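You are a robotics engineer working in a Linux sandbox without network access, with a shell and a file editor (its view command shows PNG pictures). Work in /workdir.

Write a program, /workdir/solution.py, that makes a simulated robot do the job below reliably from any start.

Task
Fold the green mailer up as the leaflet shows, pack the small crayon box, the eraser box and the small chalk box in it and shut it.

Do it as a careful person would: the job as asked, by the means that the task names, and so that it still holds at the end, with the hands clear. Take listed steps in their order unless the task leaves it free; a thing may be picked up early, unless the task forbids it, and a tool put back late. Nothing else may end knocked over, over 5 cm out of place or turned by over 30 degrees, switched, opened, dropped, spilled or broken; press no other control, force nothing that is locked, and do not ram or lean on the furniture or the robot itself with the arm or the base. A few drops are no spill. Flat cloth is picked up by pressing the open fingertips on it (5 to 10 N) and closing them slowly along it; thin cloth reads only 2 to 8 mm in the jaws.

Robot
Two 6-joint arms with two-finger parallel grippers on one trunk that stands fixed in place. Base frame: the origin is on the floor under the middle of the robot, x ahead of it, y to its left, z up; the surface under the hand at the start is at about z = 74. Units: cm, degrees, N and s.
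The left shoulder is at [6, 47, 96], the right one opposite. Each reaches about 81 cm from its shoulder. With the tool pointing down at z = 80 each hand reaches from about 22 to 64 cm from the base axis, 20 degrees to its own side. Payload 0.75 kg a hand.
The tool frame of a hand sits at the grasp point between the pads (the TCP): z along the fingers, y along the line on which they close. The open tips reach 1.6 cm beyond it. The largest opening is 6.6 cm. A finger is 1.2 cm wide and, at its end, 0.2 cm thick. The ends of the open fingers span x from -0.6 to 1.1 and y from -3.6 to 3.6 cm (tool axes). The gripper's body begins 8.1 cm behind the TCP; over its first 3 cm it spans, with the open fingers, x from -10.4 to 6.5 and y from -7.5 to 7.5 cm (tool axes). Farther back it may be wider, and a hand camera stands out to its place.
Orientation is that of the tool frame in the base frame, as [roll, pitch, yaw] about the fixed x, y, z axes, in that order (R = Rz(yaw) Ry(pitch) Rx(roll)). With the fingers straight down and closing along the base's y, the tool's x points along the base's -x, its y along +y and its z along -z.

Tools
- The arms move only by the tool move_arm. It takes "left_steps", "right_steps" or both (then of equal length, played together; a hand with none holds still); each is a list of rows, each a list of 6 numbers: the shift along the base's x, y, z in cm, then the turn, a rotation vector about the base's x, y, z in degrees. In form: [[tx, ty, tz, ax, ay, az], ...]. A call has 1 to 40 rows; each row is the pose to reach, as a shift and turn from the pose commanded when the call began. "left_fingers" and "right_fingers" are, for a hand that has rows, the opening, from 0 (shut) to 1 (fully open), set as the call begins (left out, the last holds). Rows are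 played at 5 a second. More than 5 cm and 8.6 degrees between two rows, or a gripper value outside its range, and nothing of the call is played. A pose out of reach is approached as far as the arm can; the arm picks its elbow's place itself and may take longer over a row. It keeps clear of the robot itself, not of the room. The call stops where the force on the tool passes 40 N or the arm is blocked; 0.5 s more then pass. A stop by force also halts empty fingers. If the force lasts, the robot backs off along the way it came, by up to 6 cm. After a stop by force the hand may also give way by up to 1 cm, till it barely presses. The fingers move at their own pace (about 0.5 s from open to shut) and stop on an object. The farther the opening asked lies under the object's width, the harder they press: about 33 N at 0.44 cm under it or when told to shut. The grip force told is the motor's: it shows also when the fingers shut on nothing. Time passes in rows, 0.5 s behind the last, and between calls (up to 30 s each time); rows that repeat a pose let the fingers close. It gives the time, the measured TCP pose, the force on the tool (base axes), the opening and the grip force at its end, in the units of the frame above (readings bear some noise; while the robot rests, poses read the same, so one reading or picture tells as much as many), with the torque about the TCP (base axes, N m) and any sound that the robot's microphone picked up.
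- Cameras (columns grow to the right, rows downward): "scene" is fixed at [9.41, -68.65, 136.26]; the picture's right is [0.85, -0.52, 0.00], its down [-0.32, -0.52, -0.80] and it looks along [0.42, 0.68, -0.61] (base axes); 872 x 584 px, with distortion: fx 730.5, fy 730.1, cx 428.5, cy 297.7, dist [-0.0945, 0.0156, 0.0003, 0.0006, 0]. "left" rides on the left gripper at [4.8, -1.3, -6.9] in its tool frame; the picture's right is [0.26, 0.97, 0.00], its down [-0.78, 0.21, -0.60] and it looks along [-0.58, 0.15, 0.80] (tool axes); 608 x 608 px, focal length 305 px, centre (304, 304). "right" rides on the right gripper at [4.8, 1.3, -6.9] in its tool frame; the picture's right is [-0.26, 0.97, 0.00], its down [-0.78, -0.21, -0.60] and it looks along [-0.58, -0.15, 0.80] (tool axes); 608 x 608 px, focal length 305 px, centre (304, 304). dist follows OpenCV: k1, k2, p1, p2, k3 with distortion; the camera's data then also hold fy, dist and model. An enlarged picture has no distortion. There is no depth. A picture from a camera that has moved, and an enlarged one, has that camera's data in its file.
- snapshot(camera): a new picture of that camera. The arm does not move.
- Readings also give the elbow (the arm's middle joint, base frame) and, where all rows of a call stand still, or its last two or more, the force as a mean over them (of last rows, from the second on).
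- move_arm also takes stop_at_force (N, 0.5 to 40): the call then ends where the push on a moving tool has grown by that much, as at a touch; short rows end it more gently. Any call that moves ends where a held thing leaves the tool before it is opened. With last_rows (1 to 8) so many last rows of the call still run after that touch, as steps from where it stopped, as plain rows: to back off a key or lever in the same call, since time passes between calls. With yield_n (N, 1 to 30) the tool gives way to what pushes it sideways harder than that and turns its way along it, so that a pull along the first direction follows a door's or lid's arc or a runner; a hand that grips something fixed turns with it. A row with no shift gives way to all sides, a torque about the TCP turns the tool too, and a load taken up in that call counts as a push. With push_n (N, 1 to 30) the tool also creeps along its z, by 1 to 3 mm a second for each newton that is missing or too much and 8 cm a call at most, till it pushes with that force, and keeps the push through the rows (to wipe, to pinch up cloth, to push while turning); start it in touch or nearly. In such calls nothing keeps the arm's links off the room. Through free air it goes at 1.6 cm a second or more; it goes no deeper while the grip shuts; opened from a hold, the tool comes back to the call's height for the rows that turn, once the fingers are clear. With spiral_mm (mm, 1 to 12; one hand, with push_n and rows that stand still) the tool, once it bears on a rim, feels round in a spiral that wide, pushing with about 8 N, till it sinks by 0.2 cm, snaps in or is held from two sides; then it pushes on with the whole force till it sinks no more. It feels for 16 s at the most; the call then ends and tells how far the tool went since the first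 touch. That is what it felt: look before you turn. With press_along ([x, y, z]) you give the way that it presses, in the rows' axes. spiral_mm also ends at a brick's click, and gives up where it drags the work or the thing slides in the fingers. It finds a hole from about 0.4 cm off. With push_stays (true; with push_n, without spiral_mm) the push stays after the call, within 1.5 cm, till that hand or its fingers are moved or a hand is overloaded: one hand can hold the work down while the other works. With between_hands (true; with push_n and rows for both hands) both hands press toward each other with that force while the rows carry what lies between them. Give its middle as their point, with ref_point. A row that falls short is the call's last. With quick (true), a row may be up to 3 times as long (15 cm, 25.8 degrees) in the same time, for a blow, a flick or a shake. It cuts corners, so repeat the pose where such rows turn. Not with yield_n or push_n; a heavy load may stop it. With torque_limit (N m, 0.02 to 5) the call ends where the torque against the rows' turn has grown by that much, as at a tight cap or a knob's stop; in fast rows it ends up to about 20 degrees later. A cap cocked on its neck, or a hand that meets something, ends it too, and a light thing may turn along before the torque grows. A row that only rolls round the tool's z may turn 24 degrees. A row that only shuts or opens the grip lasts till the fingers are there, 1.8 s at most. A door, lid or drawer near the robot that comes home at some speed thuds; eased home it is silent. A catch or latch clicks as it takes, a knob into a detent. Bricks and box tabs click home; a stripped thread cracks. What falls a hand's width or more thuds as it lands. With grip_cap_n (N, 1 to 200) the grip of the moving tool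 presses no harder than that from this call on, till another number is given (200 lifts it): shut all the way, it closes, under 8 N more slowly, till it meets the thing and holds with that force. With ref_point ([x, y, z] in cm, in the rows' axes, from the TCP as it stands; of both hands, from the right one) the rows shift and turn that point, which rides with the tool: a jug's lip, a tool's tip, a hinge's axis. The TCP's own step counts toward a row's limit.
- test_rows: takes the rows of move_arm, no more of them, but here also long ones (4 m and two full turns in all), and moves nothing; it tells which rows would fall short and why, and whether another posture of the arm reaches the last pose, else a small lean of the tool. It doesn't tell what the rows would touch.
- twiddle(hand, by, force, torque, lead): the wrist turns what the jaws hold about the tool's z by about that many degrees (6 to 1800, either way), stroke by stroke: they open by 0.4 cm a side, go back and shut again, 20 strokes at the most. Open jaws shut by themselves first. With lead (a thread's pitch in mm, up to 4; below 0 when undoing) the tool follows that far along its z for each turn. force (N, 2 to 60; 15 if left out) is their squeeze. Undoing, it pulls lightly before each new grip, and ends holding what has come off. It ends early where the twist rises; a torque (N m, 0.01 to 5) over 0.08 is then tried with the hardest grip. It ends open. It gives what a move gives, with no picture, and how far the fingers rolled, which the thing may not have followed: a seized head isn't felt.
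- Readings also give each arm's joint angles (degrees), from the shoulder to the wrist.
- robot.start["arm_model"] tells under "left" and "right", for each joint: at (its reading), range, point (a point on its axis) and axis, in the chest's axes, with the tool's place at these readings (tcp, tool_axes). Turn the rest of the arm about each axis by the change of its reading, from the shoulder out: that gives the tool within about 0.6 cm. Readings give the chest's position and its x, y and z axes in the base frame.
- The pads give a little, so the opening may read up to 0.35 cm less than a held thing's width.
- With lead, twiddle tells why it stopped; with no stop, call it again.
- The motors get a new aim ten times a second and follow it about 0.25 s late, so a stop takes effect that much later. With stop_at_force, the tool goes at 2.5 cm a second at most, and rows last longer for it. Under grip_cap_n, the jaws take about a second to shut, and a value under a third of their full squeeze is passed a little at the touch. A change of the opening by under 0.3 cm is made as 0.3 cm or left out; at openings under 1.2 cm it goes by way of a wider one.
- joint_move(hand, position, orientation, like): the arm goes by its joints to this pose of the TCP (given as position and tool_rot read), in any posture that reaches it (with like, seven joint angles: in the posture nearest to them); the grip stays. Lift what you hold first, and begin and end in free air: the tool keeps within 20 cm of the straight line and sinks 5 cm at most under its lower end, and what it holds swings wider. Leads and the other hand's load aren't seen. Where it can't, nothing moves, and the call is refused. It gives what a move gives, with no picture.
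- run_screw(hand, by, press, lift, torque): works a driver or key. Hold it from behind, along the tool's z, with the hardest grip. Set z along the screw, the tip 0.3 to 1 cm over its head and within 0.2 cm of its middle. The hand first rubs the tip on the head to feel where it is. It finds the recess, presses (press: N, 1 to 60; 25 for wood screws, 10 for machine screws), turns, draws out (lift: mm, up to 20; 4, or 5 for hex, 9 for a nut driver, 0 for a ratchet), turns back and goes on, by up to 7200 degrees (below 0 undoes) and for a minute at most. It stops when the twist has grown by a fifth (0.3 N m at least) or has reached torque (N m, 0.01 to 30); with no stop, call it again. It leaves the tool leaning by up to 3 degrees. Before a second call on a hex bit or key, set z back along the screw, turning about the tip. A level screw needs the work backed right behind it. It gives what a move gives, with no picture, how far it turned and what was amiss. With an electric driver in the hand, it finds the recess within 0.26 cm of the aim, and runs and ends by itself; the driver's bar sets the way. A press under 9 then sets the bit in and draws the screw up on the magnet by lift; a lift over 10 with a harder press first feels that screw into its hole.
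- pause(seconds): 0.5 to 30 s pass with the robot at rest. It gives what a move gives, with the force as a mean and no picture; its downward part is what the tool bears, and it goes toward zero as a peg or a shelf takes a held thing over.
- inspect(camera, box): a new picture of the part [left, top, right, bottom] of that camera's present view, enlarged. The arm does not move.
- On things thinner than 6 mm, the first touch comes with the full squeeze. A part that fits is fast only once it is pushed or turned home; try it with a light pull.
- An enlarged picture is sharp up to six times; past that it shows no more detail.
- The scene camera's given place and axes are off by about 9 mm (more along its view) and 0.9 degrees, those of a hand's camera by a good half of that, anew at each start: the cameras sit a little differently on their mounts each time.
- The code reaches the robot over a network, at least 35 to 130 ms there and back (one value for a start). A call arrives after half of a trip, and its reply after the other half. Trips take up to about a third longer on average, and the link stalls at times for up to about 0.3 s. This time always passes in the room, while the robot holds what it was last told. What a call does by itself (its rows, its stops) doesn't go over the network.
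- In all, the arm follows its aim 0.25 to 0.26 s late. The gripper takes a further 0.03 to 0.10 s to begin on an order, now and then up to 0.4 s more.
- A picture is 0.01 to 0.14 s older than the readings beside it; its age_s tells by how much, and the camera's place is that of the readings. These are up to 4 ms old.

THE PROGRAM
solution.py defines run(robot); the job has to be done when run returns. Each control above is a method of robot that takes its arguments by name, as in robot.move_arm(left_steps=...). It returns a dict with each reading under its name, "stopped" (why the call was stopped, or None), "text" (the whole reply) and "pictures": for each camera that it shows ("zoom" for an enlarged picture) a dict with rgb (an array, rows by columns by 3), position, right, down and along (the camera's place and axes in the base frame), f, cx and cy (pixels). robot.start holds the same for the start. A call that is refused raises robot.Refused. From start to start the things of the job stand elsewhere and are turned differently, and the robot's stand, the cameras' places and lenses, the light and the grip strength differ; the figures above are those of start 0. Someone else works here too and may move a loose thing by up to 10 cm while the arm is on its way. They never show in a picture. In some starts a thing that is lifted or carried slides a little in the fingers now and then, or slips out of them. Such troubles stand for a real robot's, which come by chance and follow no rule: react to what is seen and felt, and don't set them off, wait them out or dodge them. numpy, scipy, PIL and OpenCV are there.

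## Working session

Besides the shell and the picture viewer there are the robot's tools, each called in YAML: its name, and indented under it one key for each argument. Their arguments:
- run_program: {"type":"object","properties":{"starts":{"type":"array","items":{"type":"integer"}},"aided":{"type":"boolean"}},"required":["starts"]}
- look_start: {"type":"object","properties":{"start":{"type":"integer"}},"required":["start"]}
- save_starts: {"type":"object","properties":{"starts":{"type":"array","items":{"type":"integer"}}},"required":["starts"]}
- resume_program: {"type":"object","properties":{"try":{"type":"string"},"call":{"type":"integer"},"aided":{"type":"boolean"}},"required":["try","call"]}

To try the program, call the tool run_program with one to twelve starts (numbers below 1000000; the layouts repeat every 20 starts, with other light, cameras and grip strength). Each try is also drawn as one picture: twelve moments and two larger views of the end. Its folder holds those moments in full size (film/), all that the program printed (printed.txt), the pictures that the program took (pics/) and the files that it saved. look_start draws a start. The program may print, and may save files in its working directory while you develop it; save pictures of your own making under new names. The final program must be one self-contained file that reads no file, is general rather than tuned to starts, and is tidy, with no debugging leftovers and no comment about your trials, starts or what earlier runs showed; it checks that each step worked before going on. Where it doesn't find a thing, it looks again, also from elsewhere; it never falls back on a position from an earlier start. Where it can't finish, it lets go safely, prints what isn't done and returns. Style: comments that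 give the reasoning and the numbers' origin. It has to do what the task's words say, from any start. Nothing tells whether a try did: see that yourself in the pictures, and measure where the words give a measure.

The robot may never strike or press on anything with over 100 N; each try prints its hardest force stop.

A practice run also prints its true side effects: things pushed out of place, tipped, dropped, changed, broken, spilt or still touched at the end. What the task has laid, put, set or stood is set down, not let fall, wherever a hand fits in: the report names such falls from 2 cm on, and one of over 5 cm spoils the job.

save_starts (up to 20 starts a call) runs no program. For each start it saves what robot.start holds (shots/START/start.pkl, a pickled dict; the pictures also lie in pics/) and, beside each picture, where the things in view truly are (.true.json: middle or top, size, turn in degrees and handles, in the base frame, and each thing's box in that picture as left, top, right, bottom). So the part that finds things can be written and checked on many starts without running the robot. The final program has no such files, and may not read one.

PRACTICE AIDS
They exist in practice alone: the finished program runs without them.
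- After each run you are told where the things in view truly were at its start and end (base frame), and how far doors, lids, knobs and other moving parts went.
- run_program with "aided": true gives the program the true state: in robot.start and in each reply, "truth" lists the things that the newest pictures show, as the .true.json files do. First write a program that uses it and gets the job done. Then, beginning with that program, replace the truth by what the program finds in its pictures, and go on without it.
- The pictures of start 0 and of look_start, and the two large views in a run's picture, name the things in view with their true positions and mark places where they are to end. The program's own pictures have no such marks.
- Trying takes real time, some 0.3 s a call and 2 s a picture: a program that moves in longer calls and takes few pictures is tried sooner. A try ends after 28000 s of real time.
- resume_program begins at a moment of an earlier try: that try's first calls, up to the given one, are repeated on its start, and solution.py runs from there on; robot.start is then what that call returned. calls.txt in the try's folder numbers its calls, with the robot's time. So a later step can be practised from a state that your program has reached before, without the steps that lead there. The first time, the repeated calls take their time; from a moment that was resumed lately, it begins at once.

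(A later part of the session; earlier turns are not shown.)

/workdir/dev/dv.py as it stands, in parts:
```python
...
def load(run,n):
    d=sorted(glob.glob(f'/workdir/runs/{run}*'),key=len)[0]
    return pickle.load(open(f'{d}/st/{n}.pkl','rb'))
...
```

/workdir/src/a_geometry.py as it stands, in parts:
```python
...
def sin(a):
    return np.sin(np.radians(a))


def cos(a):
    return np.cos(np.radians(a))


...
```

View /workdir/pics/m.png

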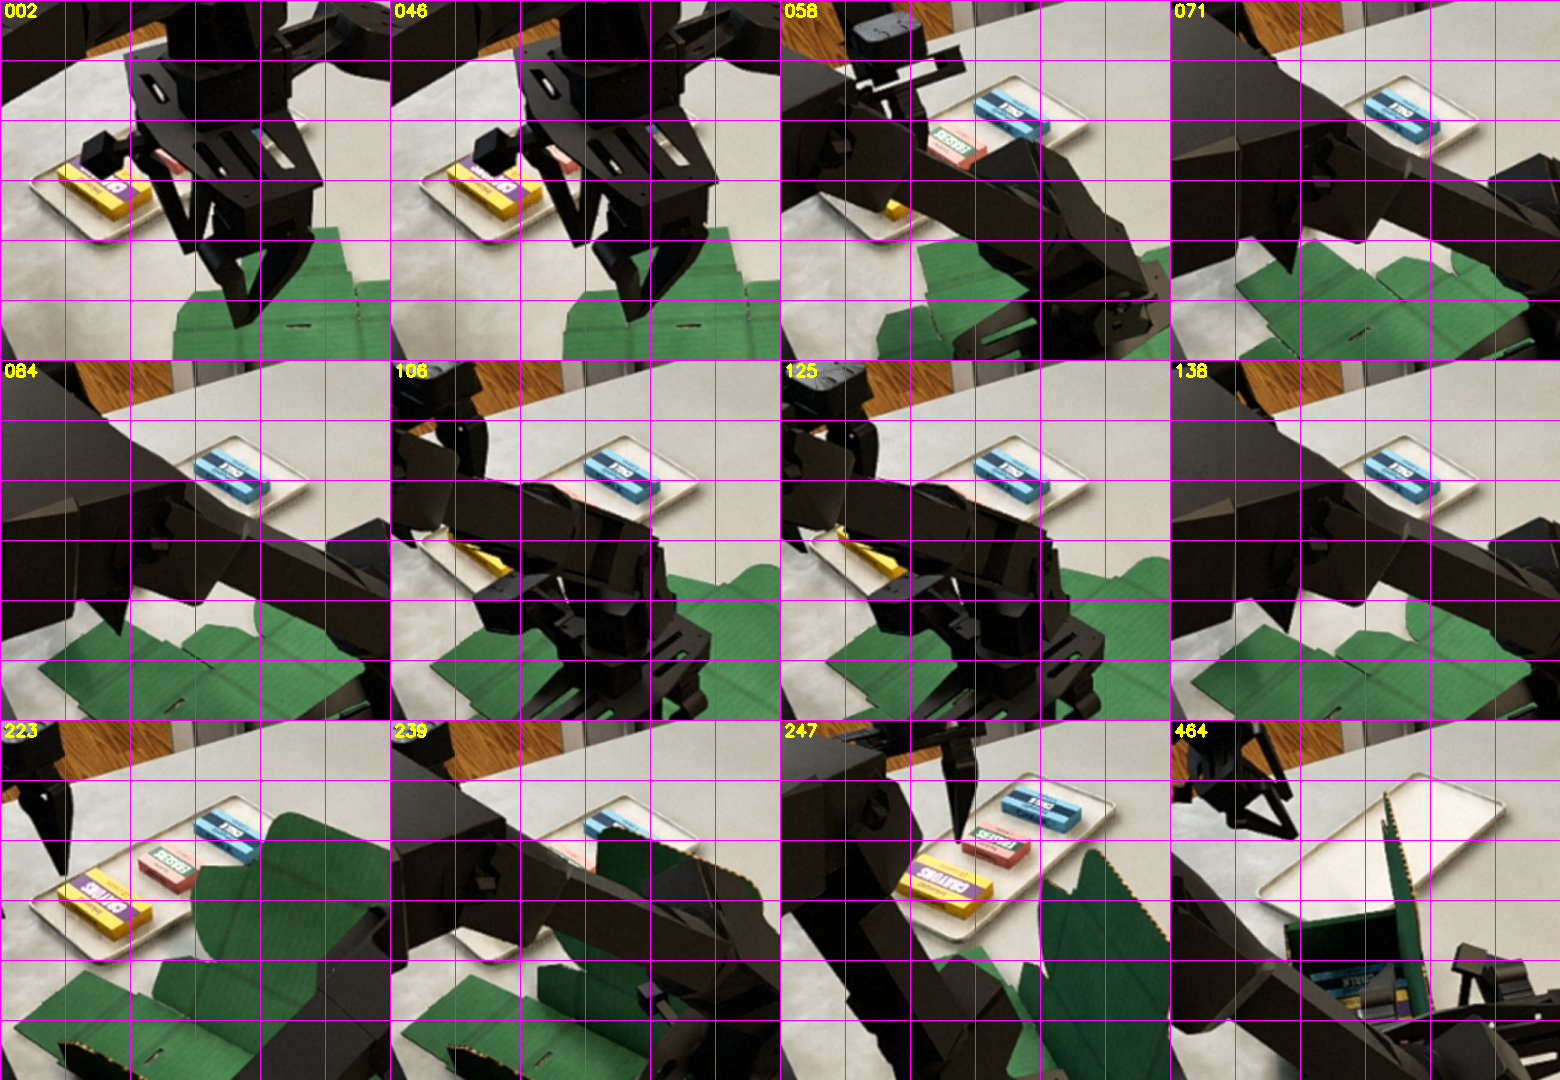

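```bash
cd /workdir && ls shots | head -30 | tr '\n' ' '; ls shots/11 shots/11/pics; python3 - <<'E'
import json,glob,numpy as np
for s in range(20):
    out={}
    for f in glob.glob(f'shots/{s}/pics/*.true.json'):
        d=json.load(open(f))
        for t in (d if isinstance(d,list) else d.get('things',d)):
            out[t['name']]=t
    t=out.get('supply tray')
    if s==0: print(t)
    if not t: print(s,'none'); continue
    c=np.array(t['middle'][:2]); a=np.radians(t.get('turn',t.get('turn_deg',0))); sz=t['size']
    R=np.array([[np.cos(a),-np.sin(a)],[np.sin(a),np.cos(a)]])
    cs=np.array([c+R@np.array([i*sz[0]/2,j*sz[1]/2]) for i in(-1,1) for j in(-1,1)])
    cs=cs[np.argsort(cs[:,1])]
    print(s,c,round(np.degrees(a)),cs[:2].round(1).tolist(), out['green mailer']['middle'][:2] if 'green mailer' in out else None)
E
```

```text
0 1 10 11 12 13 14 15 16 17 18 19 2 3 4 5 6 7 8 9 shots/11:
pics
start.pkl

shots/11/pics:
000_left.json
000_left.png
000_left.true.json
000_right.json
000_right.png
000_right.true.json
000_scene.json
000_scene.png
000_scene.true.json
{'name': 'supply tray', 'centre': [40.3, 19.3, 74.5], 'size': [13.0, 28.0, 1.0], 'yaw': -132.0, 'tilt': 0, 'foot_top_z': [74.0, 75.0], 'box': [197, 7, 521, 304]}Traceback (most recent call last):
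  File "<stdin>", line 11, in <module>
KeyError: 'middle'
```

```bash
cd /workdir && cat src/b_mailer.py src/d_hands.py src/e_rig.py
```

```text
from a_geometry import *

# ----------------------------------------------------------------------------------------------
# The mailer: rigid panels on creases
# ----------------------------------------------------------------------------------------------
# The die cut was measured on rectified pictures of the flat blank. Mailer axes: origin in the
# middle of the bottom, x to the right, y toward the lid, z up. L and R are the sides x < 0, x > 0.

CARD = 0.28


def die_cut():
    panels = {}

    def add(name, parent, pivot, axis, outline):
        a = np.array(outline, float)
        if np.sum(a[:, 0] * np.roll(a[:, 1], -1) - a[:, 1] * np.roll(a[:, 0], -1)) < 0:
            a = a[::-1]
        panels[name] = dict(parent=parent, pivot=vec(*pivot, 0), axis=vec(*axis, 0), outline=a)

    def both(half):
        return half + [(-x, y) for x, y in half[::-1] if x]

    add("bottom", None, (0, 0), (1, 0), both([(9.3, -5.15), (9.3, 5.15)]))
    add("front", "bottom", (0, -5.15), (-1, 0),
        both([(0, -9.78), (0.6, -9.93), (1.0, -10.35), (1.12, -10.84), (9.0, -10.84), (9.0, -5.15)]))
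    add("back", "bottom", (0, 5.15), (1, 0), both([(9.0, 5.15), (9.0, 10.96)]))
    add("lid", "back", (0, 10.96), (1, 0), both([(8.26, 10.96), (8.26, 20.93)]))
    add("tuck", "lid", (0, 20.93), (1, 0),
        both([(7.78, 20.93), (7.78, 23.9), (7.62, 24.7), (7.2, 25.38), (6.48, 25.9), (5.65, 26.07)]))
    ear = [(9.0, 5.47), (13.33, 5.47), (13.73, 5.9), (13.73, 9.08), (11.27, 10.52), (9.0, 10.66)]
    wing = [(8.26, 11.24), (9.0, 11.33), (9.82, 11.67), (10.56, 12.18), (11.51, 13.11), (12.56, 14.51),
            (13.14, 15.47), (13.14, 18.5), (8.26, 20.25)]
    for end, s in (("L", -1), ("R", 1)):
        for name, parent, outline in (
                ("earF", "front", [(x, -y) for x, y in ear]),
                ("earB", "back", ear),
                ("outer", "bottom", [(9.3, -5.15), (10, -5.27), (15.14, -5.27), (15.14, 5.27), (10, 5.27), (9.3, 5.15)]),
                ("top", "outer" + end, [(15.14, -4.85), (15.81, -4.83), (15.81, 4.83), (15.14, 4.85)]),
                ("inner", "top" + end, [(15.81, -4.83), (21.35, -4.54), (21.35, 4.54), (15.81, 4.83)]),
                ("wing", "lid", wing)):
            add(name + end, parent, (s * outline[0][0], 0), (0, -s), [(s * x, y) for x, y in outline])
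    return panels


PANELS = die_cut()
NAMES = list(PANELS)


def folded(angles):
    """For each panel, the pose that takes its flat coordinates to the mailer's at these crease angles."""
    poses = {}
    for name, panel in PANELS.items():
        R = rot(panel["axis"] * angles.get(name, 0.0))
        turn = Pose(panel["pivot"] - R @ panel["pivot"], R)
        poses[name] = poses[panel["parent"]] @ turn if panel["parent"] else turn
    return poses


def within(outline, xy):
    x, y = xy[:, :1], xy[:, 1:2]
    a, b = outline, np.roll(outline, -1, 0)
    crossing = (b[:, 0] - a[:, 0]) * (y - a[:, 1]) / (b[:, 1] - a[:, 1] + 1e-12) + a[:, 0]
    return (((a[:, 1] > y) != (b[:, 1] > y)) & (x < crossing)).sum(1) % 2 == 1


def ray_hits(poses, eye, rays):
    """How far along each ray (1 = its end) each panel is met; inf where it is missed."""
    hits = np.full((len(rays), len(NAMES)), np.inf)
    for i, name in enumerate(NAMES):
        o, d = poses[name].inv()(eye), rays @ poses[name].R
        s = -o[2] / np.where(np.abs(d[:, 2]) < 1e-9, 1e-9, d[:, 2])
        met = (s > 0) & within(PANELS[name]["outline"], o[:2] + s[:, None] * d[:, :2])
        hits[met, i] = s[met]
    return hits


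def edge_samples(step):
    """Rows of (panel number, x, y, direction) along all panel edges."""
    rows = []
    for i, name in enumerate(NAMES):
        a = PANELS[name]["outline"]
        for p, q in zip(a, np.roll(a, -1, 0)):
            n = int(round(np.linalg.norm(q - p) / step))
            rows += [[i, *(p + (q - p) * (k + 0.5) / n), *unit(q - p)] for k in range(n)]
    return np.array(rows)


def carried_by():
    """[i, j] is true where crease j moves panel i."""
    table = np.zeros((len(NAMES), len(NAMES)), bool)
    for i, name in enumerate(NAMES):
        while PANELS[name]["parent"]:
            table[i, NAMES.index(name)] = True
            name = PANELS[name]["parent"]
    return table


EDGES = edge_samples(0.4)
CARRIED = carried_by()
from c_vision import *

# ----------------------------------------------------------------------------------------------
# The hands: where they truly are, and how to get them where they should be
# ----------------------------------------------------------------------------------------------
# All planning is done for the "tip" pose: the tool's axes, with the origin in the middle between
# the very ends of the fingers.

NOMINAL_TIP = Pose((0.35, 0, 1.7))

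# The ends of the fingers' rail, the camera, and the bracket opposite to it.
GRIPPER_CORNERS = np.array([(x, y, -9.3) for x in (-2.8, 2) for y in (-7.5, 7.5)] + [(6.1, 0, -9.6), (-11.5, 0, -12)])

# Standard deviations of what differs anew at each start: joint zeros (degrees), the arm's foot and
# the camera's mount (cm, degrees).
ERROR_SPREAD = np.r_[[1.0, 1.0, 1.0, 2.5, 2.5, 3.0], [0.6] * 3, [0.4] * 3, [0.6] * 3, [0.6] * 3]


def give(side, q):
    """How far each joint sags under the arm's weight, and how far friction makes it trail its command
    (degrees; fitted to commands and readings). The shoulder's grow with the arm's overhang."""
    overhang = np.linalg.norm((forward(side, q)((0, 0, -11)) - shoulder(side))[:2]) / 50
    return vec(0, 1.4 * overhang, 0.41, 0, 0, 0), vec(0.34, 0.06 + 0.7 * overhang, 0.46, 0.13, 0.1, 0.32)


class Hand:
    """Commands lead the joints by what they sag and trail. The commanded pose, which the robot doesn't
    tell, and a factor on the friction are learnt from the readings."""

    def __init__(self, side, reply):
        self.side = side
        self.errors = np.zeros(len(ERROR_SPREAD))
        self.take(reply)
        self.mount = self.reading.inv() @ View(reply["pictures"][side]).pose
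        self.tip_in_camera = self.mount.inv() @ NOMINAL_TIP
        self.friction = 1.0
        self.doubt = np.diag([0] * 6 + [0.2]) ** 2
        self.halted()

    def take(self, reply):
        roll, pitch, yaw = reply[self.side + "_tool_rot"]
        self.reading = Pose(reply[self.side + "_position"], rz(yaw) @ ry(pitch) @ rx(roll))
        self.joints = inverse(self.side, self.reading)
        self.opening = reply[self.side + "_grip_width"]
        self.force = vec(*reply.get(self.side + "_mean force", reply[self.side + "_force"]))

    def foot(self, errors):
        at = Pose(shoulder(self.side))
        return at @ nudge(errors[6:12]) @ at.inv()

    def camera_at(self, joints, errors=None):
        e = self.errors if errors is None else errors
        return self.foot(e) @ forward(self.side, joints + e[:6]) @ self.mount @ nudge(e[12:])

    @property
    def tip(self):
        return self.camera_at(self.joints) @ self.tip_in_camera

    def tool_for(self, tip):
        return self.foot(self.errors).inv() @ tip @ (self.mount @ nudge(self.errors[12:]) @ self.tip_in_camera).inv()

    def joints_for(self, tip):
        return inverse(self.side, self.tool_for(tip)) - self.errors[:6]

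    def swing(self, start, goal):
        """Waypoints on the way that the joints take by themselves: it turns the wrist the way that it can."""
        a, b = self.joints_for(start), self.joints_for(goal)
        n = 1 + int(np.abs(b - a).max() / 30)
        return [Pose(start.toward(goal, k / n).p, (self.camera_at(a + (b - a) * k / n) @ self.tip_in_camera).R)
                for k in range(1, n + 1)]

    def reaches(self, tip):
        """Short of the stretched elbow (60.6 cm), of the straight wrist, of the rolls' stops and of
        the robot's platform, which ends at x = 17 and z = 83."""
        q, (x, _, z) = self.joints_for(tip), tip(GRIPPER_CORNERS).T
        return (wrist_distance(self.side, self.tool_for(tip)) < 59 and q[1] < 66 and 14 < q[4] < 122
                and max(abs(q[3]), abs(q[5])) < 170 and np.all((x > 18.7) | (z > 84.7)))

    def depth(self, force):
        """How far below a thing the aim has to lie to press on it with that force. The soft shoulder
        gives 36 N a cm with the hand 32 cm out, and a quarter of that twice as far out."""
        return force * np.sum((self.aim.p - shoulder(self.side))[:2] ** 2) / 36000

    def rows(self, tips):
        """The rows of a call that takes the tip through `tips`, which count as commanded from now on."""
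        before, first, rows = self.joints_for(self.aim), self.command, []
        for tip in tips:
            q = self.joints_for(tip)
            sag, play = give(self.side, q)
            self.lead = np.clip(self.lead + (q - before) / 0.08, -1, 1)
            self.command = forward(self.side, q - sag + self.lead * play * self.friction)
            rows.append([*map(float, self.command.p - first.p), *map(float, rotvec(self.command.R @ first.R.T))])
            before = q
        way = vec(1, 0.3) @ self.aim.gap(tips[-1])
        self.doubt += np.diag(vec(1, 1, 1.5, 2, 2, 2, 0.2) * (0.025 + 0.002 * way)) ** 2
        self.aim = tips[-1]
        return rows

    def learn(self):
        """At rest in free air: a Kalman step on how far the reading is from the expected one."""
        def apart(a, b):
            return np.r_[a.p - b.p, rotvec(b.R.T @ a.R)]

        q = self.joints_for(self.aim)
        sag, play = give(self.side, q)
        expected = forward(self.side, q)
        H = np.c_[np.eye(6), apart(forward(self.side, q - np.trunc(self.lead) * play), expected)]
        gain = self.doubt @ H.T @ np.linalg.inv(H @ self.doubt @ H.T + np.diag([0.07] * 3 + [0.25] * 3) ** 2)
        x = gain @ apart(self.reading, expected)
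        self.doubt -= gain @ H @ self.doubt
        self.command = Pose(self.command.p + x[:3], self.command.R @ rot(x[3:6]))
        self.friction = np.clip(self.friction + x[6], 0.5, 1.6)
        self.aim = self.tip

    def halted(self):
        """After a stop the command is anchored anew, so that it holds the hand where it has got to."""
        self.command = forward(self.side, self.joints - give(self.side, self.joints)[0])
        self.aim, self.lead = self.tip, np.zeros(6)
        self.doubt += np.diag([0.5] * 3 + [0.7] * 3 + [0]) ** 2


def calibrate(hands, sightings, blank):
    """Least squares for both arms' errors and the blank's pose. A sighting is (side, joint readings,
    the camera's pose over the blank as the picture gives it, weights of that pose)."""
    n = len(ERROR_SPREAD)
    sides = list(hands)

    def split(x):
        return {s: x[3 + i * n:3 + (i + 1) * n] for i, s in enumerate(sides)}

    def misfit(x):
        errors, over = split(x), on_table(*x[:3]).inv()
        out = [e / ERROR_SPREAD for e in errors.values()]
        for side, joints, seen, weights in sightings:
            camera = over @ hands[side].camera_at(joints, errors[side])
            out.append(weights @ np.r_[camera.p - seen.p, rotvec(camera.R @ seen.R.T)])
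        return np.concatenate(out)

    start = np.r_[blank.p[:2], blank.yaw, np.concatenate([hands[s].errors for s in sides])]
    result = least_squares(misfit, start, loss="soft_l1", f_scale=2.0, max_nfev=25)
    for side, errors in split(result.x).items():
        hands[side].errors = errors
    return on_table(*result.x[:3])
from d_hands import *

# ----------------------------------------------------------------------------------------------
# Moving and looking
# ----------------------------------------------------------------------------------------------


class Trouble(Exception):
    """A step did not work."""


def check(condition, complaint):
    if not condition:
        raise Trouble(complaint)


def attitude(along, camera_side):
    """Tool axes with the fingers pointing `along` and the hand's camera toward `camera_side`."""
    z = unit(along)
    x = unit(np.asarray(camera_side, float) - z * (z @ np.asarray(camera_side, float)))
    return np.c_[x, np.cross(z, x), z]


def backed(pose, distance):
    return pose @ Pose((0, 0, -distance))


def strides(length, step, first, last):
    """Shares of a leg done after each row. A path ends slowly, or the joints would coast on."""
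    for n in range(1, 1000):
        k = np.arange(n)
        d = np.min([np.full(n, step), 1.2 + 1.2 * k if first else k + step, 0.35 + 0.7 * k[::-1] if last else k + step], 0)
        if d.sum() >= length:
            return np.cumsum(d) / d.sum()


class Rig:
    def __init__(self, robot):
        self.robot = robot
        self.hands = {side: Hand(side, robot.start) for side in SIDE}
        self.scene = View(robot.start["pictures"]["scene"]).pose
        self.holding = {}
        self.heard = ""

    def call(self, name, **arguments):
        try:
            reply = getattr(self.robot, name)(**arguments)
        except self.robot.Refused as refusal:
            raise Trouble(f"{name} was refused: {refusal}") from None
        if "left_position" in reply:
            for hand in self.hands.values():
                hand.take(reply)
        self.heard += "".join(line for line in reply.get("text", "").splitlines() if line.startswith("heard"))
        return reply

    def move(self, paths, fingers=None, step=4.0, free=False, rest=0, **options):
        """Takes the hands' tips through their waypoints ({side: [poses]}) at `step` cm a row, then
        lets `rest` rows pass. `free` says that they end touching nothing."""
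        paths = {s: p if isinstance(p, list) else [p] for s, p in paths.items()}
        legs = max(map(len, paths.values()))
        paths = {s: [self.hands[s].aim] * (1 + legs - len(p)) + p for s, p in paths.items()}
        tips = {s: [] for s in paths}
        for k in range(legs):
            # A row may go 5 cm or turn 8.6 degrees.
            length = np.max([p[k].gap(p[k + 1]) * vec(1, 5 / 8.6) for p in paths.values()])
            for s, p in paths.items():
                tips[s] += [p[k].toward(p[k + 1], t) for t in strides(length, step, k == 0, k == legs - 1)]
        tips = {s: t + t[-1:] * rest for s, t in tips.items()}
        grips = {s + "_fingers": float(np.clip(w / FULL_OPENING, 0, 1)) for s, w in (fingers or {}).items()}
        for _ in range(10):
            if any(tips.values()):
                tips = self.play(tips, {**grips, **options})
        check(not any(tips.values()), "the hands keep being stopped on their way")
        for s in paths if free else ():
            self.hands[s].learn()

    def play(self, tips, options):
        """One call of at most 40 rows; returns the tip poses that are still to do."""
        before = {s: dict(vars(self.hands[s])) for s in tips}
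        try:
            reply = self.call("move_arm", **{s + "_steps": self.hands[s].rows(t[:40]) for s, t in tips.items()}, **options)
        except Trouble:
            for s in tips:
                vars(self.hands[s]).update(before[s])
            raise
        stopped, count = reply["stopped"], len(next(iter(tips.values())))
        short = re.search(r"\(row (\d+):.*?short by ([\d.]+) cm and ([\d.]+) degrees", reply["text"])
        if not stopped and not short:
            return {s: t[40:] for s, t in tips.items()}
        ways = {s: tips.get(s, [self.hands[s].aim] * count) for s in (SIDE if stopped else tips)}
        for s in ways:
            self.hands[s].halted()
        if stopped:
            # Card that slides off a pushing finger counts as a lost load too: both hands then take up their ways again.
            lost = re.search(r"row (\d+) \((\w+) hand\): the held thing left", stopped)
            check(lost and lost[2] not in self.holding, stopped)
            done = int(lost[1]) - 1
        else:
            # A row that falls short ends the call. If little is missing, the hands go on with the rows beyond it.
            check(float(short[2]) < 1.5 and float(short[3]) < 8, "a pose is out of reach")
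            done = last = int(short[1]) - 1
            while done < count and all(near(t[done], t[last], 1.5, 4) for t in ways.values()):
                done += 1
        return {s: [self.hands[s].aim.toward(t[done], k) for k in (0.33, 0.67)] + t[done:]
                for s, t in ways.items() if done < count}

    def view(self, camera):
        view = View(self.call("snapshot", camera=camera)["pictures"][camera])
        view.pose = self.scene if camera == "scene" else self.hands[camera].camera_at(self.hands[camera].joints)
        return view
```

```bash
cd /workdir && python3 - <<'E'
import json,glob,numpy as np
for s in range(20):
    out={}
    for f in glob.glob(f'shots/{s}/pics/*.true.json'):
        d=json.load(open(f))
        for t in (d if isinstance(d,list) else d.get('things',d)):
            out[t['name']]=t
    t=out.get('supply tray')
    if not t: print(s,'none'); continue
    c=np.array(t['centre'][:2]); a=np.radians(t['yaw']); sz=t['size']
    R=np.array([[np.cos(a),-np.sin(a)],[np.sin(a),np.cos(a)]])
    cs=np.array([c+R@np.array([i*sz[0]/2,j*sz[1]/2]) for i in(-1,1) for j in(-1,1)])
    cs=cs[np.argsort(cs[:,1])]
    l=out.get('mailer leaflet')
    print(s,c,round(np.degrees(a)),cs[:2].round(1).tolist(), out['green mailer']['centre'][:2] if 'green mailer' in out else None, l and (l['centre'],l['yaw'],l['size']))
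    if s in (0,11): print({k:(v.get('centre'),v.get('size')) for k,v in out.items() if 'mailer' not in k})
E
cat dev/ex.py
```

```text
0 [40.3 19.3] -132 [[46.4, 5.1], [55.1, 14.8]] [36.0, -18.8] None
{'small crayon box': ([46.8, 13.6, 75.2], [9.0, 5.0, 1.7]), 'eraser box': ([40.3, 19.3, 75.2], [6.2, 4.2, 1.6]), 'small chalk box': ([34.4, 24.6, 75.2], [8.4, 3.6, 1.6]), 'supply tray': ([40.3, 19.3, 74.5], [13.0, 28.0, 1.0])}
1 [43.1 27.6] 66 [[53.2, 16.0], [27.7, 27.4]] [39.0, -4.9] None
2 [39.9 25. ] -102 [[52.2, 15.7], [24.9, 21.6]] [34.3, -12.4] None
3 [47.4 15.9] -30 [[46.0, 0.5], [34.8, 7.0]] [36.9, -20.0] None
4 [39.1 18.4] 0 [[32.6, 4.4], [45.6, 4.4]] [37.4, -19.4] None
5 [48.7 26.5] -36 [[45.7, 11.4], [35.2, 19.0]] [39.0, -13.7] None
6 none
7 [35.3 25.3] 17 [[33.2, 10.0], [45.6, 13.8]] [29.5, -10.8] None
8 [40.9 26.8] -63 [[31.4, 14.7], [25.5, 26.2]] [35.6, -13.8] None
9 none
10 [35.6 15.6] -136 [[40.6, 1.0], [50.0, 10.0]] [29.9, -20.5] None
11 [41.7 12.5] 104 [[29.7, 2.8], [56.9, 9.6]] [37.8, -23.2] None
{'small crayon box': ([33.3, 10.4, 75.2], [9.0, 5.0, 1.7]), 'eraser box': ([41.7, 12.5, 75.2], [6.2, 4.2, 1.6]), 'small chalk box': ([49.4, 14.5, 75.2], [8.4, 3.6, 1.6]), 'supply tray': ([41.7, 12.5, 74.5], [13.0, 28.0, 1.0])}
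12 [44.9 19. ] 71 [[56.0, 8.3], [29.5, 17.4]] [31.9, -16.0] None
13 none
14 none
15 [43.2 22.6] 88 [[57.0, 15.6], [29.0, 16.6]] [39.8, -17.1] None
16 [42.1 21.3] 128 [[35.1, 7.6], [27.1, 17.8]] [34.5, -13.4] None
17 [43.1 21.5] -83 [[30.0, 13.3], [57.8, 16.8]] [37.8, -14.5] None
18 [35.6 10. ] -97 [[48.7, 1.8], [20.9, 5.3]] [36.1, -26.6] None
19 [42.2 19.5] 123 [[34.0, 6.4], [26.9, 17.3]] [39.3, -16.8] None
from dv import *
import importlib, traceback
for _f in sorted(glob.glob('/workdir/src/[g-z]_*.py')): globals().update({k:v for k,v in vars(importlib.import_module(os.path.basename(_f)[:-3])).items() if not k.startswith('__')})
TN={'front':'front wall','back':'back wall','lid':'lid','tuck':'tuck flap'}
for _e,_s in (('L','left'),('R','right')): TN.update({'earF'+_e:_s+' front ear','earB'+_e:_s+' back ear','outer'+_e:_s+' outer wall','top'+_e:_s+' wall top','inner'+_e:_s+' inner wall','wing'+_e:_s+' lid wing'})
class S: tol=2.5; ang={}; things={}; troubles=0; limit=99; t0=time.time(); inside=False
def ang(name):
    t=tget('green mailer '+name); return t['now'] if t else None
def changed():
    out=[]
    for k,n in TN.items():
        a=ang(n)
        if a is not None and abs(a-S.ang.get(k,0))>S.tol: S.ang[k]=a; out.append(f'{k}={a:.0f}')
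    for t in Dev.truth or []:
        if 'now' not in t and 'centre' in t and t['name'].split()[-1] in ('mailer','box','tray'):
            v=np.r_[t['centre'],t.get('yaw',0)/5,t.get('tilt',0)/5]; n=t['name'].replace('small ','').replace('green ','').split()[0]
            if n not in S.things or np.abs(v-S.things[n]).max()>0.35:
                S.things[n]=v; out.append(f"{n}({t['centre'][0]},{t['centre'][1]},{t['centre'][2]},{t.get('yaw',0):.0f},{t.get('tilt',0):.0f})")
    return ' '.join(out)
def caller():
    for f in traceback.extract_stack()[::-1]:
        if f.name not in ('caller','move','go','logged_move','note','look','travel','approach'): return f'{f.name}:{f.lineno}'
_move=Rig.move
def logged_move(self,paths,fingers=None,**kw):
    self.robot.save()
    try: _move(self,paths,fingers,**kw)
    finally:
        R=self.box.R.T if self.box else np.eye(3); s=[]
        for k in paths:
            h=self.hands[k]
            if not kw.get('free'): s.append(f"{k[0]} e{(R@(h.tip.p-h.aim.p)).round(1)} F{(R@h.force).round(0)} w{h.opening}")
        c=changed()
        if s or c: log(caller(),' | '.join(s),c)
Rig.move=logged_move
def note(work,views,creases,fits,fit):
    t=tget('green mailer'); d=(fit.pose.p[:2]-t['centre'][:2]).round(2) if t else None
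    tr={k:ang(n) for k,n in TN.items()}
    bad={k:(round(fit.angles[k]),round(a)) for k,a in tr.items() if a is not None and (abs(fit.angles[k]-a)>7 or k in creases[:4])}
    log('LOOK',caller(),len(views),fit.support,f'{fit.agreement:.2f}',[f.support-len(f.against) for f in fits] if len(fits)>1 else '','moved',work.box.inv()(fit.pose.p)[:2].round(1),f'{wrap(fit.pose.yaw-work.box.yaw):.0f}',
        'off',d,f"{wrap(fit.pose.yaw-t['yaw']):.1f}" if t else f'at {fit.pose.p[:2]} {fit.pose.yaw:.0f}',bad if t else {k:round(fit.angles[k]) for k in creases})
    os.makedirs('looks',exist_ok=True)
    pickle.dump(dict(cams=[(Dev.n-len(views)+i+1,c) for i,c in enumerate(work.cams[-len(views):])],box=work.box,angles=work.angles,creases=creases,truth=(t,tr),fit=(fit.pose,fit.angles)),open(f'looks/{Dev.n}.pkl','wb'))
builtins.note=note
_view=Rig.view
def logged_view(self,camera):
    v=_view(self,camera); self.cams=getattr(self,'cams',[])[-3:]+[(camera,v.pose)]; return v
Rig.view=logged_view
def stop_here():
    S.troubles+=1
    if S.troubles>S.limit: raise SystemExit('too many troubles')
builtins.stop_here=stop_here
def begin(robot,run=None,n=0,limit=99):
    robot=Dev(robot,n); S.ang={}; S.things={}; S.troubles=0; S.limit=limit; S.t0=time.time()
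    if run is None: rig=Work(robot)
    else:
        rig=load(run,n); rig.robot=robot; rig.__class__=Work
    Dev.obj=rig
    return rig
def finish(rig):
    rig.robot.save(); log('END',changed(),f'{time.time()-S.t0:.0f}s cpu {time.process_time():.0f}',Dev.spent)
def zoom(rig,half=120,at=(0,0,5)):
    v=View(dict(rig.robot.start['pictures']['scene']) if 'scene' in rig.robot.start.get('pictures',{}) else rig.robot.snapshot(camera='scene')['pictures']['scene'])
    u,w=v.project(rig.box(at)); u=np.clip(u,half*1.5,872-half*1.5); w=np.clip(w,half,584-half)
    rig.call('inspect',camera='scene',box=[int(u-half*1.5),int(w-half),int(u+half*1.5),int(w+half)])
builtins.zoom=zoom
def truth_off(name,pose):
    t=tget(name) or tget('small '+name)
    return f"{(pose.p-np.array(t['centre'])+(0,0,0.8)).round(2)} {(pose.yaw-t['yaw'])%180-90:.1f}" if t else None
builtins.truth_off=truth_off
def proceed(work,first=0,last=99):
    for k,step in list(enumerate(STEPS))[first:last+1]:
        work.step=k; log('STEP',k,step[0])
        if not attempt(work,*step): return give_up(work,STEPS[k:])
def resume(robot,cands,limit=3):
    """cands: (run, call, first, last); picks the one whose readings match"""
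    def miss(c):
        w=load(c[0],c[1]); return sum(np.linalg.norm(w.hands[s].reading.p-robot.start[s+'_position']) for s in SIDE)
    c=min(cands,key=miss); work=begin(robot,c[0],c[1],limit); log('RESUME',c,round(miss(c),2))
    vars(work).setdefault('curled',set(c[4:])); vars(work).setdefault('laid',set())
    try: proceed(work,c[2],c[3])
    except SystemExit: pass
    zoom(work,80); finish(work)
```

```bash
cd /workdir && cat src/f_survey.py src/j_items.py src/k_pack.py
```

```text
from e_rig import *

# ----------------------------------------------------------------------------------------------
# Finding the blank, and learning the arms' errors on it
# ----------------------------------------------------------------------------------------------

FLAT_DOUBT = (2, 2, 0.01, 0.01, 0.01, 3)


def park(side):
    """High up and out of the other arm's way."""
    return Pose((27, 33 * SIDE[side], 102), DOWN)


def survey_poses(hand, centre):
    """Views of the blank that work all three wrist joints: (turn about the vertical, lean toward the
    hand's own side, lean toward the robot, height)."""
    s = SIDE[hand.side]
    for turn, lean, back, height in ((0, 10, 0, 22), (-45, 15, -15, 15), (-90, 30, 0, 14), (-20, 50, -10, 12),
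                                     (0, 30, 25, 14), (45, 25, 10, 12), (90, 25, 0, 14), (30, 15, -15, 17)):
        for more in range(0, 40, 3):
            R = rx(-s * min(lean + more, 55)) @ ry(-back) @ rz(s * turn) @ DOWN
            sight = R @ (-0.35, 0, 0.93)
            p = centre + sight / sight[2] * height + (0, 0.4 * s * more, 0)
            pose = Pose((np.clip(p[0], 27, 44), *p[1:]), R)
            if hand.reaches(pose):
                yield pose
                break


def sight_blank(view, blank, doubt):
    """The camera's pose over the blank, and its weights; None if too little of the outline fits."""
    reaches = (48, 32, 24, 16, 10, 6, 4, 3) if doubt[1] > 1 else (16, 10, 6, 4, 3)
    fit = Fit([view], blank, {}, [1e-3] * 6, doubt, reaches=reaches)
    if fit.support < 60 or fit.agreement < 0.6:
        return None
    turn = np.kron(np.eye(2), blank.R.T)
    # What the arm's model leaves unexplained is about 0.05 cm and 0.1 degrees.
    covariance = turn @ fit.covariance[6:12, 6:12] @ turn.T + np.diag([0.05] * 3 + [0.1] * 3) ** 2
    return blank.inv() @ view.pose, np.linalg.inv(np.linalg.cholesky(covariance))


def survey(rig):
    """Returns the blank's pose; the hands and the scene camera then know their errors."""
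    rig.move({s: [rig.hands[s].aim.shifted(0, 0, max(0, 100 - rig.hands[s].aim.p[2])), park(s)] for s in SIDE},
             fingers=dict.fromkeys(SIDE, FULL_OPENING), free=True)
    scene = rig.view("scene")
    blank, share = find_blank([scene])
    if share < 0.6:
        views = [scene]
        for side in SIDE:
            rig.move({side: Pose((40, 18 * SIDE[side], 106), ry(-15) @ DOWN)}, free=True)
            views.append(rig.view(side))
            rig.move({side: park(side)}, free=True)
        blank, share = find_blank(views)
    check(share > 0.5, "the flat mailer was not found")
    sightings = []
    for side in ("right", "left"):
        hand, views = rig.hands[side], []
        for pose in list(survey_poses(hand, blank((0, 4, 0)))):
            rig.move({side: pose}, free=True)
            views.append(rig.view(side))
            known = sum(s[0] == side for s in sightings)
            seen = sight_blank(views[-1], blank, (2, 4) if known < 3 else (0.7, 1))
            if seen:
                sightings.append((side, hand.joints, *seen))
                blank = calibrate(rig.hands, sightings, blank)
            hand.aim = hand.tip
        expected = (hand.mount @ nudge(hand.errors[12:])).inv() @ NOMINAL_TIP
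        hand.tip_in_camera, share = find_fingertips(views, expected, hand.opening)
        hand.aim = hand.tip
        log(side, "views", len(views), sum(s[0] == side for s in sightings), "fingers", share, (hand.mount @ nudge(hand.errors[12:]) @ hand.tip_in_camera).p, "errors", hand.errors)
        rig.move({side: park(side)}, free=True)
        check(sum(s[0] == side for s in sightings) >= 4 and share > 0.4, f"the {side} hand's camera could not be gauged")
    check(sight_blank(scene, blank, (1.0, 1.01)), "the scene camera could not be gauged")
    rig.scene = scene.pose
    again = Fit([rig.view("scene")], blank, {}, FLAT_DOUBT, (0.01, 0.01))
    log("blank", blank.p, blank.yaw, "again", again.agreement, again.pose.gap(blank))
    check(again.agreement > 0.7 and near(again.pose, blank, 0.3, 1), "the mailer was moved meanwhile")
    return blank
from i_sides import *

# ----------------------------------------------------------------------------------------------
# Seeing the three small boxes
# ----------------------------------------------------------------------------------------------
# A box's axes: origin in the middle of its underside, x across, y along it. Its colour is a sector
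# of tints: (hue, spread about it, least strength). The last three say where the fingertips let it go in
# the mailer: at which x, rolled by how much (so that the outer finger's back clears the side wall), and
# how high. No finger fits beside the middle box, so it is let go as it enters between the others.

Item = namedtuple("Item", "name size colour x roll height")

ITEMS = (
    Item("eraser box", (4.2, 6.2, 1.6), (-5, 20, 0.08), 4.6, -14, 1.5),
    Item("chalk box", (3.6, 8.4, 1.6), (152, 25, 0.1), -5.0, 14, 1.45),
    Item("crayon box", (5.0, 9.0, 1.7), (-85, 14, 0.25), -0.3, 0, 2.25),
)

CUBE = np.array([(x, y, z) for z in (0, 1) for x, y in ((-0.5, -0.5), (0.5, -0.5), (0.5, 0.5), (-0.5, 0.5))])
TRAY_FLOOR = TABLE + 0.4


def table_tint(view):
    """The camera's colour cast, from the pale table."""
    pale = (view.bright > 110) & (np.abs(view.tint).max(2) < 0.25)
    return np.median(view.tint[pale], 0) if pale.any() else np.zeros(2)


class ItemViews:
    """Some views with their votes for one box's colour. Dark things have no vote: they may hide the box."""

    def __init__(self, item, views, cast, darkest=45):
        self.item, self.views, self.votes, self.on_pale = item, views, [], []
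        hue, spread, least = item.colour
        for view in views:
            # Where the picture is burnt out, it has no cast either.
            tint = view.tint - cast * (view.rgb.min(2, keepdims=True) < 245)
            along, across = np.moveaxis(tint @ rz(hue)[:2, :2], 2, 0)
            own = (along > least) & (np.abs(across) < 0.02 + along * np.tan(np.radians(spread))) & (view.bright > darkest)
            self.votes.append(np.where(own, 1.0, -1.0 * (view.bright > 75)))
            self.on_pale.append(np.where(own | (np.hypot(along, across) < 0.12), self.votes[-1], 0))

    def shares(self, pose):
        """For each view, the shares of the box's silhouette that vote for and against it, and its size in
        pixels. The printed band along the top is left out."""
        body, band, out = pose(CUBE * self.item.size), pose(CUBE[4:] * self.item.size * (0.48, 1, 1)), []
        for view, vote in zip(self.views, self.votes):
            if view.depth(body).min() < 1.5:
                continue
            hull, strip = (cv2.convexHull(np.round(view.project(P) * 16).astype(np.int32)) for P in (body, band))
            mask = np.zeros(vote.shape, np.uint8)
            cv2.fillConvexPoly(mask, hull, 1, shift=4)
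            cv2.fillConvexPoly(mask, strip, 0, shift=4)
            inside, area = vote[mask > 0], cv2.contourArea(hull) / 256 - cv2.contourArea(strip) / 256 + 1
            out.append((np.sum(inside > 0) / area, np.sum(inside < 0) / area, area))
        return np.array(out or [(0, 0, 1)])

    def fit(self, pose, spread):
        """The pose near `pose` that takes in most votes, and the share of the box that is then seen. `spread`
        gives the likely shifts and turns in the box's own axes; going that far costs 1 % of the silhouette."""
        free = np.flatnonzero(spread)
        sizes = self.shares(pose)[:, 2].mean()

        def moved(x):
            return pose @ nudge(np.eye(6)[free].T @ (x * np.take(spread, free)))

        def cost(x):
            pro, contra, area = self.shares(moved(x)).T
            return 0.01 * x @ x - (pro - contra) @ area / sizes

        x = np.zeros(len(free))
        for size in (1, -0.5, 0.2):
            simplex = np.vstack([x, x + size * np.eye(len(x))])
            x = minimize(cost, x, method="Nelder-Mead", options=dict(initial_simplex=simplex, xatol=0.02, fatol=0.002)).x
        return moved(x), self.shares(moved(x))[:, 0].max()

    def find(self):
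        """The box as it lies flat anywhere in view, and the share of it that is seen. It shows as two
        stripes of its colour on the pale tray or table, which tells it from the gloss on the wooden floor."""
        stripes = [(CUBE[:4, :2] * (0.3, 1) + (x, 0)) * self.item.size[:2] for x in (-0.35, 0.35)]
        pose, share = match(self.views, self.on_pale, TRAY_FLOOR + 1.3, stripes, range(0, 180, 10))
        if share < 0.2:
            return pose, 0.0
        return self.fit(Pose((*pose.p[:2], TRAY_FLOOR), pose.R), (1, 1, 0.2, 0, 0, 10))
from j_items import *

# ----------------------------------------------------------------------------------------------
# Packing: the right hand holds the lid, the left lays the boxes side by side on the bottom
# ----------------------------------------------------------------------------------------------

# As far from the tray as the left arm reaches into the mailer.
PACKING = on_table(33.5, -9.2, -107)

# Leaning to the front by LEAN, the gripper fits between lid and front wall when its tip is at y = LANE.
LEAN, LANE = 29, 0.6

# The way in from the left, and the place from which the hand's camera sees the whole bottom.
BESIDE = Pose((-21, -3, 9), rx(LEAN + 7) @ CAM_FRONT)
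OVER = Pose((-1.5, 0.3, 9), rx(LEAN + 4) @ CAM_FRONT)

LOOKOUTS = [Pose(p, rx(-lean) @ DOWN) for *p, lean in (
    (33, 20, 96, 0), (45, 20, 96, 0), (32, 34, 95, 0), (30, 8, 100, 25), (41, 8, 100, 25), (50, 30, 92, 0))]


def grasp(lean, roll):
    """Across the middle of the box, 1 cm over its underside. Rolled, one finger is higher, and has to stay on the box."""
    return Pose((0, 0, 0.9 if roll else 1.05), ry(roll) @ rx(lean) @ CAM_FRONT)


def swing_to(work, goal, fingers=None):
    hand = work.hands["left"]
    work.move({"left": hand.swing(hand.aim, goal)}, fingers, free=True)


def seek(work, item):
    """Looks from more and more places till the box is seen well. Returns its pose and the camera's cast."""
    views = []
    for lookout in LOOKOUTS:
        swing_to(work, lookout, {"left": FULL_OPENING})
        views.append(work.view("left"))
        work.cast = table_tint(views[0])
        pose, share = ItemViews(item, views[-2:], work.cast).find()
        log("seek", item.name, pose.p, pose.yaw, share)
        if share > 0.6:
            return pose


def plan_grasp(hand, pose):
    """The box's pose, turned end for end if need be, and the grasp's lean and roll. A roll adds 4 cm of reach."""
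    ends = sorted((pose, pose @ Pose(R=rz(180))), key=lambda p: wrist_distance("left", p @ grasp(LEAN, 0)))
    for roll, lean, end in product((0, 12, -12), (LEAN, 20, 12, 36, 4, 45), ends):
        tip = end @ grasp(lean, roll)
        if all(hand.reaches(p) for p in (tip, backed(tip, 9), tip.shifted(0, 0, 6))):
            return end, lean, roll
    raise Trouble("a box lies out of reach")


def gaps_beside(work, item, pose, view):
    """The free room (up to 5 cm) at the middle of the box's two long sides, before another box's colour shows."""
    out = np.arange(0.1, 5.05, 0.1)
    x, y = np.meshgrid(out + item.size[0] / 2, np.arange(-1.2, 1.25, 0.2))
    others = [ItemViews(other, [view], work.cast).votes[0] for other in ITEMS if other != item and other not in work.laid]
    gaps = []
    for s in (-1, 1):
        uv = view.project(pose(np.dstack([s * x, y, np.full_like(x, item.size[2])])))
        taken = binary_opening(sum((sample(votes, uv) > 0.5 for votes in others), 0 * x), np.ones((4, 4)))
        gaps.append(min(out[taken.any(0)], default=5.0))
    return gaps


def slide_box(work, touch, slide):
    """The shut fingertips, just above `touch`, press on a box's top with 4 N and draw it along (base frame)."""
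    hand = work.hands["left"]
    work.move({"left": touch.shifted(slide / 3 - (0, 0, hand.depth(4)))}, step=0.7)
    for _ in range(2):
        # The stretched arm gives about 1 cm before the box begins to slide.
        missing = np.clip(touch.p + slide - hand.tip.p, -2, 2) * (1, 1, 0)
        work.move({"left": hand.aim.shifted(missing)}, step=0.7)
    work.move({"left": hand.tip.shifted(0, 0, 1)}, step=1)


def opening_for(work, item, pose, view):
    """A finger is 0.5 cm thick at the level of the box's top, and should pass 0.25 cm or more from both boxes.
    A box that lies closer to its neighbour is slid away from it."""
    hand, (before, beyond) = work.hands["left"], gaps_beside(work, item, pose, view)
    log("gaps", before, beyond)
    if min(before, beyond) > 1.05:
        return min(item.size[0] + 2 * min(before - 0.75, beyond - 0.75, 1), FULL_OPENING)
    touch = Pose(pose((0, 0, item.size[2])), hand.aim.R)
    work.move({"left": [touch.shifted(0, 0, z) for z in (4, 1)]}, {"left": 0}, step=1.5, free=True)
    slide_box(work, touch, pose.R[:, 0] * np.clip((beyond - before) / 2, -2, 2))
    work.move({"left": backed(hand.aim, 9)}, step=2, free=True)
    raise Trouble(f"the {item.name} had to be slid away from its neighbour")


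def pick(work, item, pose):
    """Closes in on the box in three stages, with a look before each, as it may have been moved.
    Returns the hand's pose, and the box's pose in the hand."""
    hand = work.hands["left"]
    pose, lean, roll = plan_grasp(hand, pose)
    swing_to(work, backed(pose @ grasp(lean, roll), 9), {"left": FULL_OPENING})
    for distance, most in ((3.5, 2.0), (0, 0.8), (0, 0.6)):
        view = work.view("left")
        seen, share = ItemViews(item, [view], work.cast).fit(pose, (1, 1, 0.15, 0, 0, 8))
        log("pick", distance, pose.inv()(seen.p), wrap(seen.yaw - pose.yaw), share, "off", truth_off(item.name, seen))
        if share < 0.3 or not near(seen, pose, most, 12):
            work.move({"left": backed(hand.aim, max(0, 86 - hand.aim.p[2]))}, step=2, free=True)
            raise Trouble(f"the {item.name} is not where it was")
        pose = Pose((*seen.p[:2], np.clip(seen.p[2], TABLE, TRAY_FLOOR + 0.3)), seen.R)
        fingers = {"left": min(opening_for(work, item, pose, view), item.size[0] + (1.2 if roll else 2))} if distance else None
        work.move({"left": backed(pose @ grasp(lean, roll), distance)}, fingers, step=1.5, free=True)
    # 15 N holds the box, yet lets it swivel between the pads as it is laid down.
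    work.move({"left": hand.aim}, {"left": 0}, rest=5, grip_cap_n=15)
    work.holding["left"] = item.name
    return hand.aim, grasp(lean, roll).inv()


def in_hand(work, item, held):
    """The box's pose in the hand, from its picture; it can only have slid or swivelled between the pads."""
    hand = work.hands["left"]
    check(abs(hand.opening - item.size[0]) < 0.5, f"the {item.name} is not in the fingers")
    seen, share = ItemViews(item, [work.view("left")], work.cast).fit(hand.tip @ held, (0.1, 1.5, 0.7, 15, 2, 2))
    log("in hand", (held.inv() @ hand.tip.inv() @ seen).p, rotvec((held.inv() @ hand.tip.inv() @ seen).R), share)
    return hand.tip.inv() @ seen if share > 0.5 else held


def raised(pose, height):
    """Higher up the hand leans more, so that the gripper's bracket passes in front of the tuck's edge."""
    return Pose(pose.p + (0, 0, height), rx(min(height, 7)) @ pose.R)


def leave_mailer(work):
    tip = work.at("left")
    if tip.p[0] > -12:
        up = raised(tip, max(0, 9 - tip.p[2])).shifted(np.clip(tip.p[0], -4.3, 4.3) - tip.p[0], 0, 0)
        work.go({"left": [up, Pose((*BESIDE.p[:2], up.p[2]), BESIDE.R)]}, step=2, free=True)


def lay_in(work, item, held):
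    width, length, _ = item.size

    def laid(held):
        # The tuck needs 0.3 cm at the front wall, and the hand ends up to 0.5 cm nearer to that than it aims.
        ahead = held.inv().p[1]
        y = np.clip(LANE - ahead, length / 2 - 4.05, 5 - length / 2) + ahead
        return Pose((item.x, y, item.height), ry(item.roll) @ rx(LEAN) @ CAM_FRONT)

    def height_to_clear(held):
        """By how much the hand has to be raised for the box to pass 0.8 cm over the rim."""
        return 6.8 + 7 - (raised(laid(held), 7) @ held)(CUBE * item.size)[:, 2].min()

    beside = Pose((*BESIDE.p[:2], item.height + height_to_clear(held)), BESIDE.R)
    swing_to(work, PACKING @ beside)
    work.hold("right", "lid", PACKING)
    held = in_hand(work, item, held)
    goal, over = laid(held), height_to_clear(held)
    check(abs(goal.p[1] - LANE) < 0.7 and over < 9.5, f"the {item.name} has slid in the fingers")
    try:
        high = Pose((*beside.p[:2], goal.p[2] + over), beside.R)
        work.go({"left": [high, raised(goal, over).shifted(0, -0.2, 0)]}, free=True)
        check(abs(work.hands["left"].opening - width) < 0.5, f"the {item.name} has slipped out of the fingers")
        work.go({"left": [raised(goal, z) for z in (over - 0.5, 3)]}, step=1.5)
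        check(work.lag("left", 3)[2] > -1, f"the {item.name} caught on the rim")
        work.go({"left": goal.shifted(work.lag("left", 0.5) * (1, 1, 0) + (0, 0, 0.4))}, step=1)
        work.go({"left": work.at("left").shifted(np.clip(goal.p[0] - work.tip("left").p[0], -0.6, 0.6), 0, -0.4)}, step=1)
        del work.holding["left"]
        work.go({"left": work.at("left").shifted(0, 0, max(0, -0.1 - work.lag("left", 2)[2]))}, {"left": width + 0.4}, rest=3)
    finally:
        leave_mailer(work)


def put_back(work, tip):
    """Sets a box down again where it was taken, feeling for the tray, as it may hang lower in the fingers now."""
    hand = work.hands["left"]
    work.holding.pop("left", None)
    if hand.opening > 1:
        swing_to(work, tip.shifted(0, 0, 6))
        work.move({"left": tip.shifted(0, 0, 0.2)}, step=1)
        work.move({"left": hand.tip}, {"left": min(hand.opening + 1.5, FULL_OPENING)}, rest=3)
    work.move({"left": hand.tip.shifted(0, 0, max(0, 84 - hand.tip.p[2]))}, step=2, free=True)


def look_inside(work):
    """For each box, the places (a 1 mm grid at the height of their tops) where the mailer's inside shows its colour."""
    swing_to(work, work.box @ BESIDE, {"left": FULL_OPENING})
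    work.go({"left": OVER}, free=True)
    view = work.view("left")
    leave_mailer(work)
    grid = np.moveaxis(np.mgrid[-8.4:8.45:0.1, -5:5.05:0.1, 1.75:2][..., 0], 0, -1)
    # The mailer's walls cast deep shadows, and no black finger is in the way here: so dark colours count too.
    uv = view.project(work.box(grid))
    shown = {item: sample(ItemViews(item, [view], work.cast, 18).votes[0], uv) > 0.5 for item in ITEMS}
    return {item: grid[binary_opening(mask, np.ones((3, 3)))] for item, mask in shown.items()}


def take(work, item, pose):
    # The gripper needs 15 cm between the box and the tip of the lid's left wing.
    short = 15 - np.linalg.norm((pose.p - work.box((-13.1, 6, 0)))[:2])
    if short > 0:
        work.hold("right", "lid", PACKING.shifted(0, -min(short + 1.5, 14), 0))
    tip, held = pick(work, item, pose)
    try:
        check(abs(work.hands["left"].opening - item.size[0]) < 0.5, f"the fingers missed the {item.name}")
        work.move({"left": tip.shifted(0, 0, 6)}, step=2, free=True)
        lay_in(work, item, held)
    except Trouble:
        put_back(work, tip)
        raise


def pack(work, item):
    """A box that is found nowhere outside may have fallen into the mailer at an earlier attempt.
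    If the fingers have let it go in there, it is in, even where the shadow hides it."""
    work.hold("right", "lid", PACKING)
    work.approach("left", sided("left", WATCH), FULL_OPENING)
    pose = seek(work, item)
    if pose is not None:
        take(work, item, pose)
        work.laid.add(item)
    elif item in work.laid:
        return
    tops = look_inside(work)
    log("inside", [(i.name, len(t), np.percentile(t[:, 0], (1, 99)) if len(t) else 0) for i, t in tops.items()])
    check(len(tops[item]) > 6 * item.size[0] * item.size[1], f"the {item.name} is not in the mailer")


def slide_needed(item, top):
    """The wings come down as far in as x = 7.4, and the tuck at y = -4.7. The front wall hides a box's front
    end, so that is reckoned from its back end, which the picture shows 0.15 cm too far back."""
    (left, _, _), (right, back, _) = np.percentile(top, (1, 99), axis=0)
    return vec(6.7 - right if right > 7.45 else -6.7 - left if left < -7.45 else 0,
               min(5.3 - back, 1.5) if back - item.size[1] < -4.45 else 0, 0)


def make_room(work):
    """A box that lies in the way of a wing or of the tuck is slid aside under a pressing fingertip."""
    for _ in range(3):
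        work.hold("right", "lid", PACKING)
        tops = {item: t[np.abs(t - np.median(t, 0))[:, 0] < item.size[0]]
                for item, t in look_inside(work).items() if len(t) > 300}
        slide, top = max(((slide_needed(*k), k[1]) for k in tops.items()), key=lambda k: k[0] @ k[0], default=(vec(0), None))
        log("room", slide, [np.percentile(t, (1, 99), axis=0)[:, :2].T.ravel()[[0, 1, 3]] for t in tops.values()])
        if not slide.any():
            return
        x = np.clip(top[:, 0].mean(), -6, 6)
        touch = Pose((x, LANE - 0.3 - slide[1] / 2, 1.75), ry(-2.6 * x) @ rx(LEAN) @ CAM_FRONT)
        work.go({"left": [raised(touch, z) for z in (7, 1)]}, {"left": 0}, step=2, free=True)
        slide_box(work, work.box @ touch, work.box.R @ slide)
        leave_mailer(work)
```

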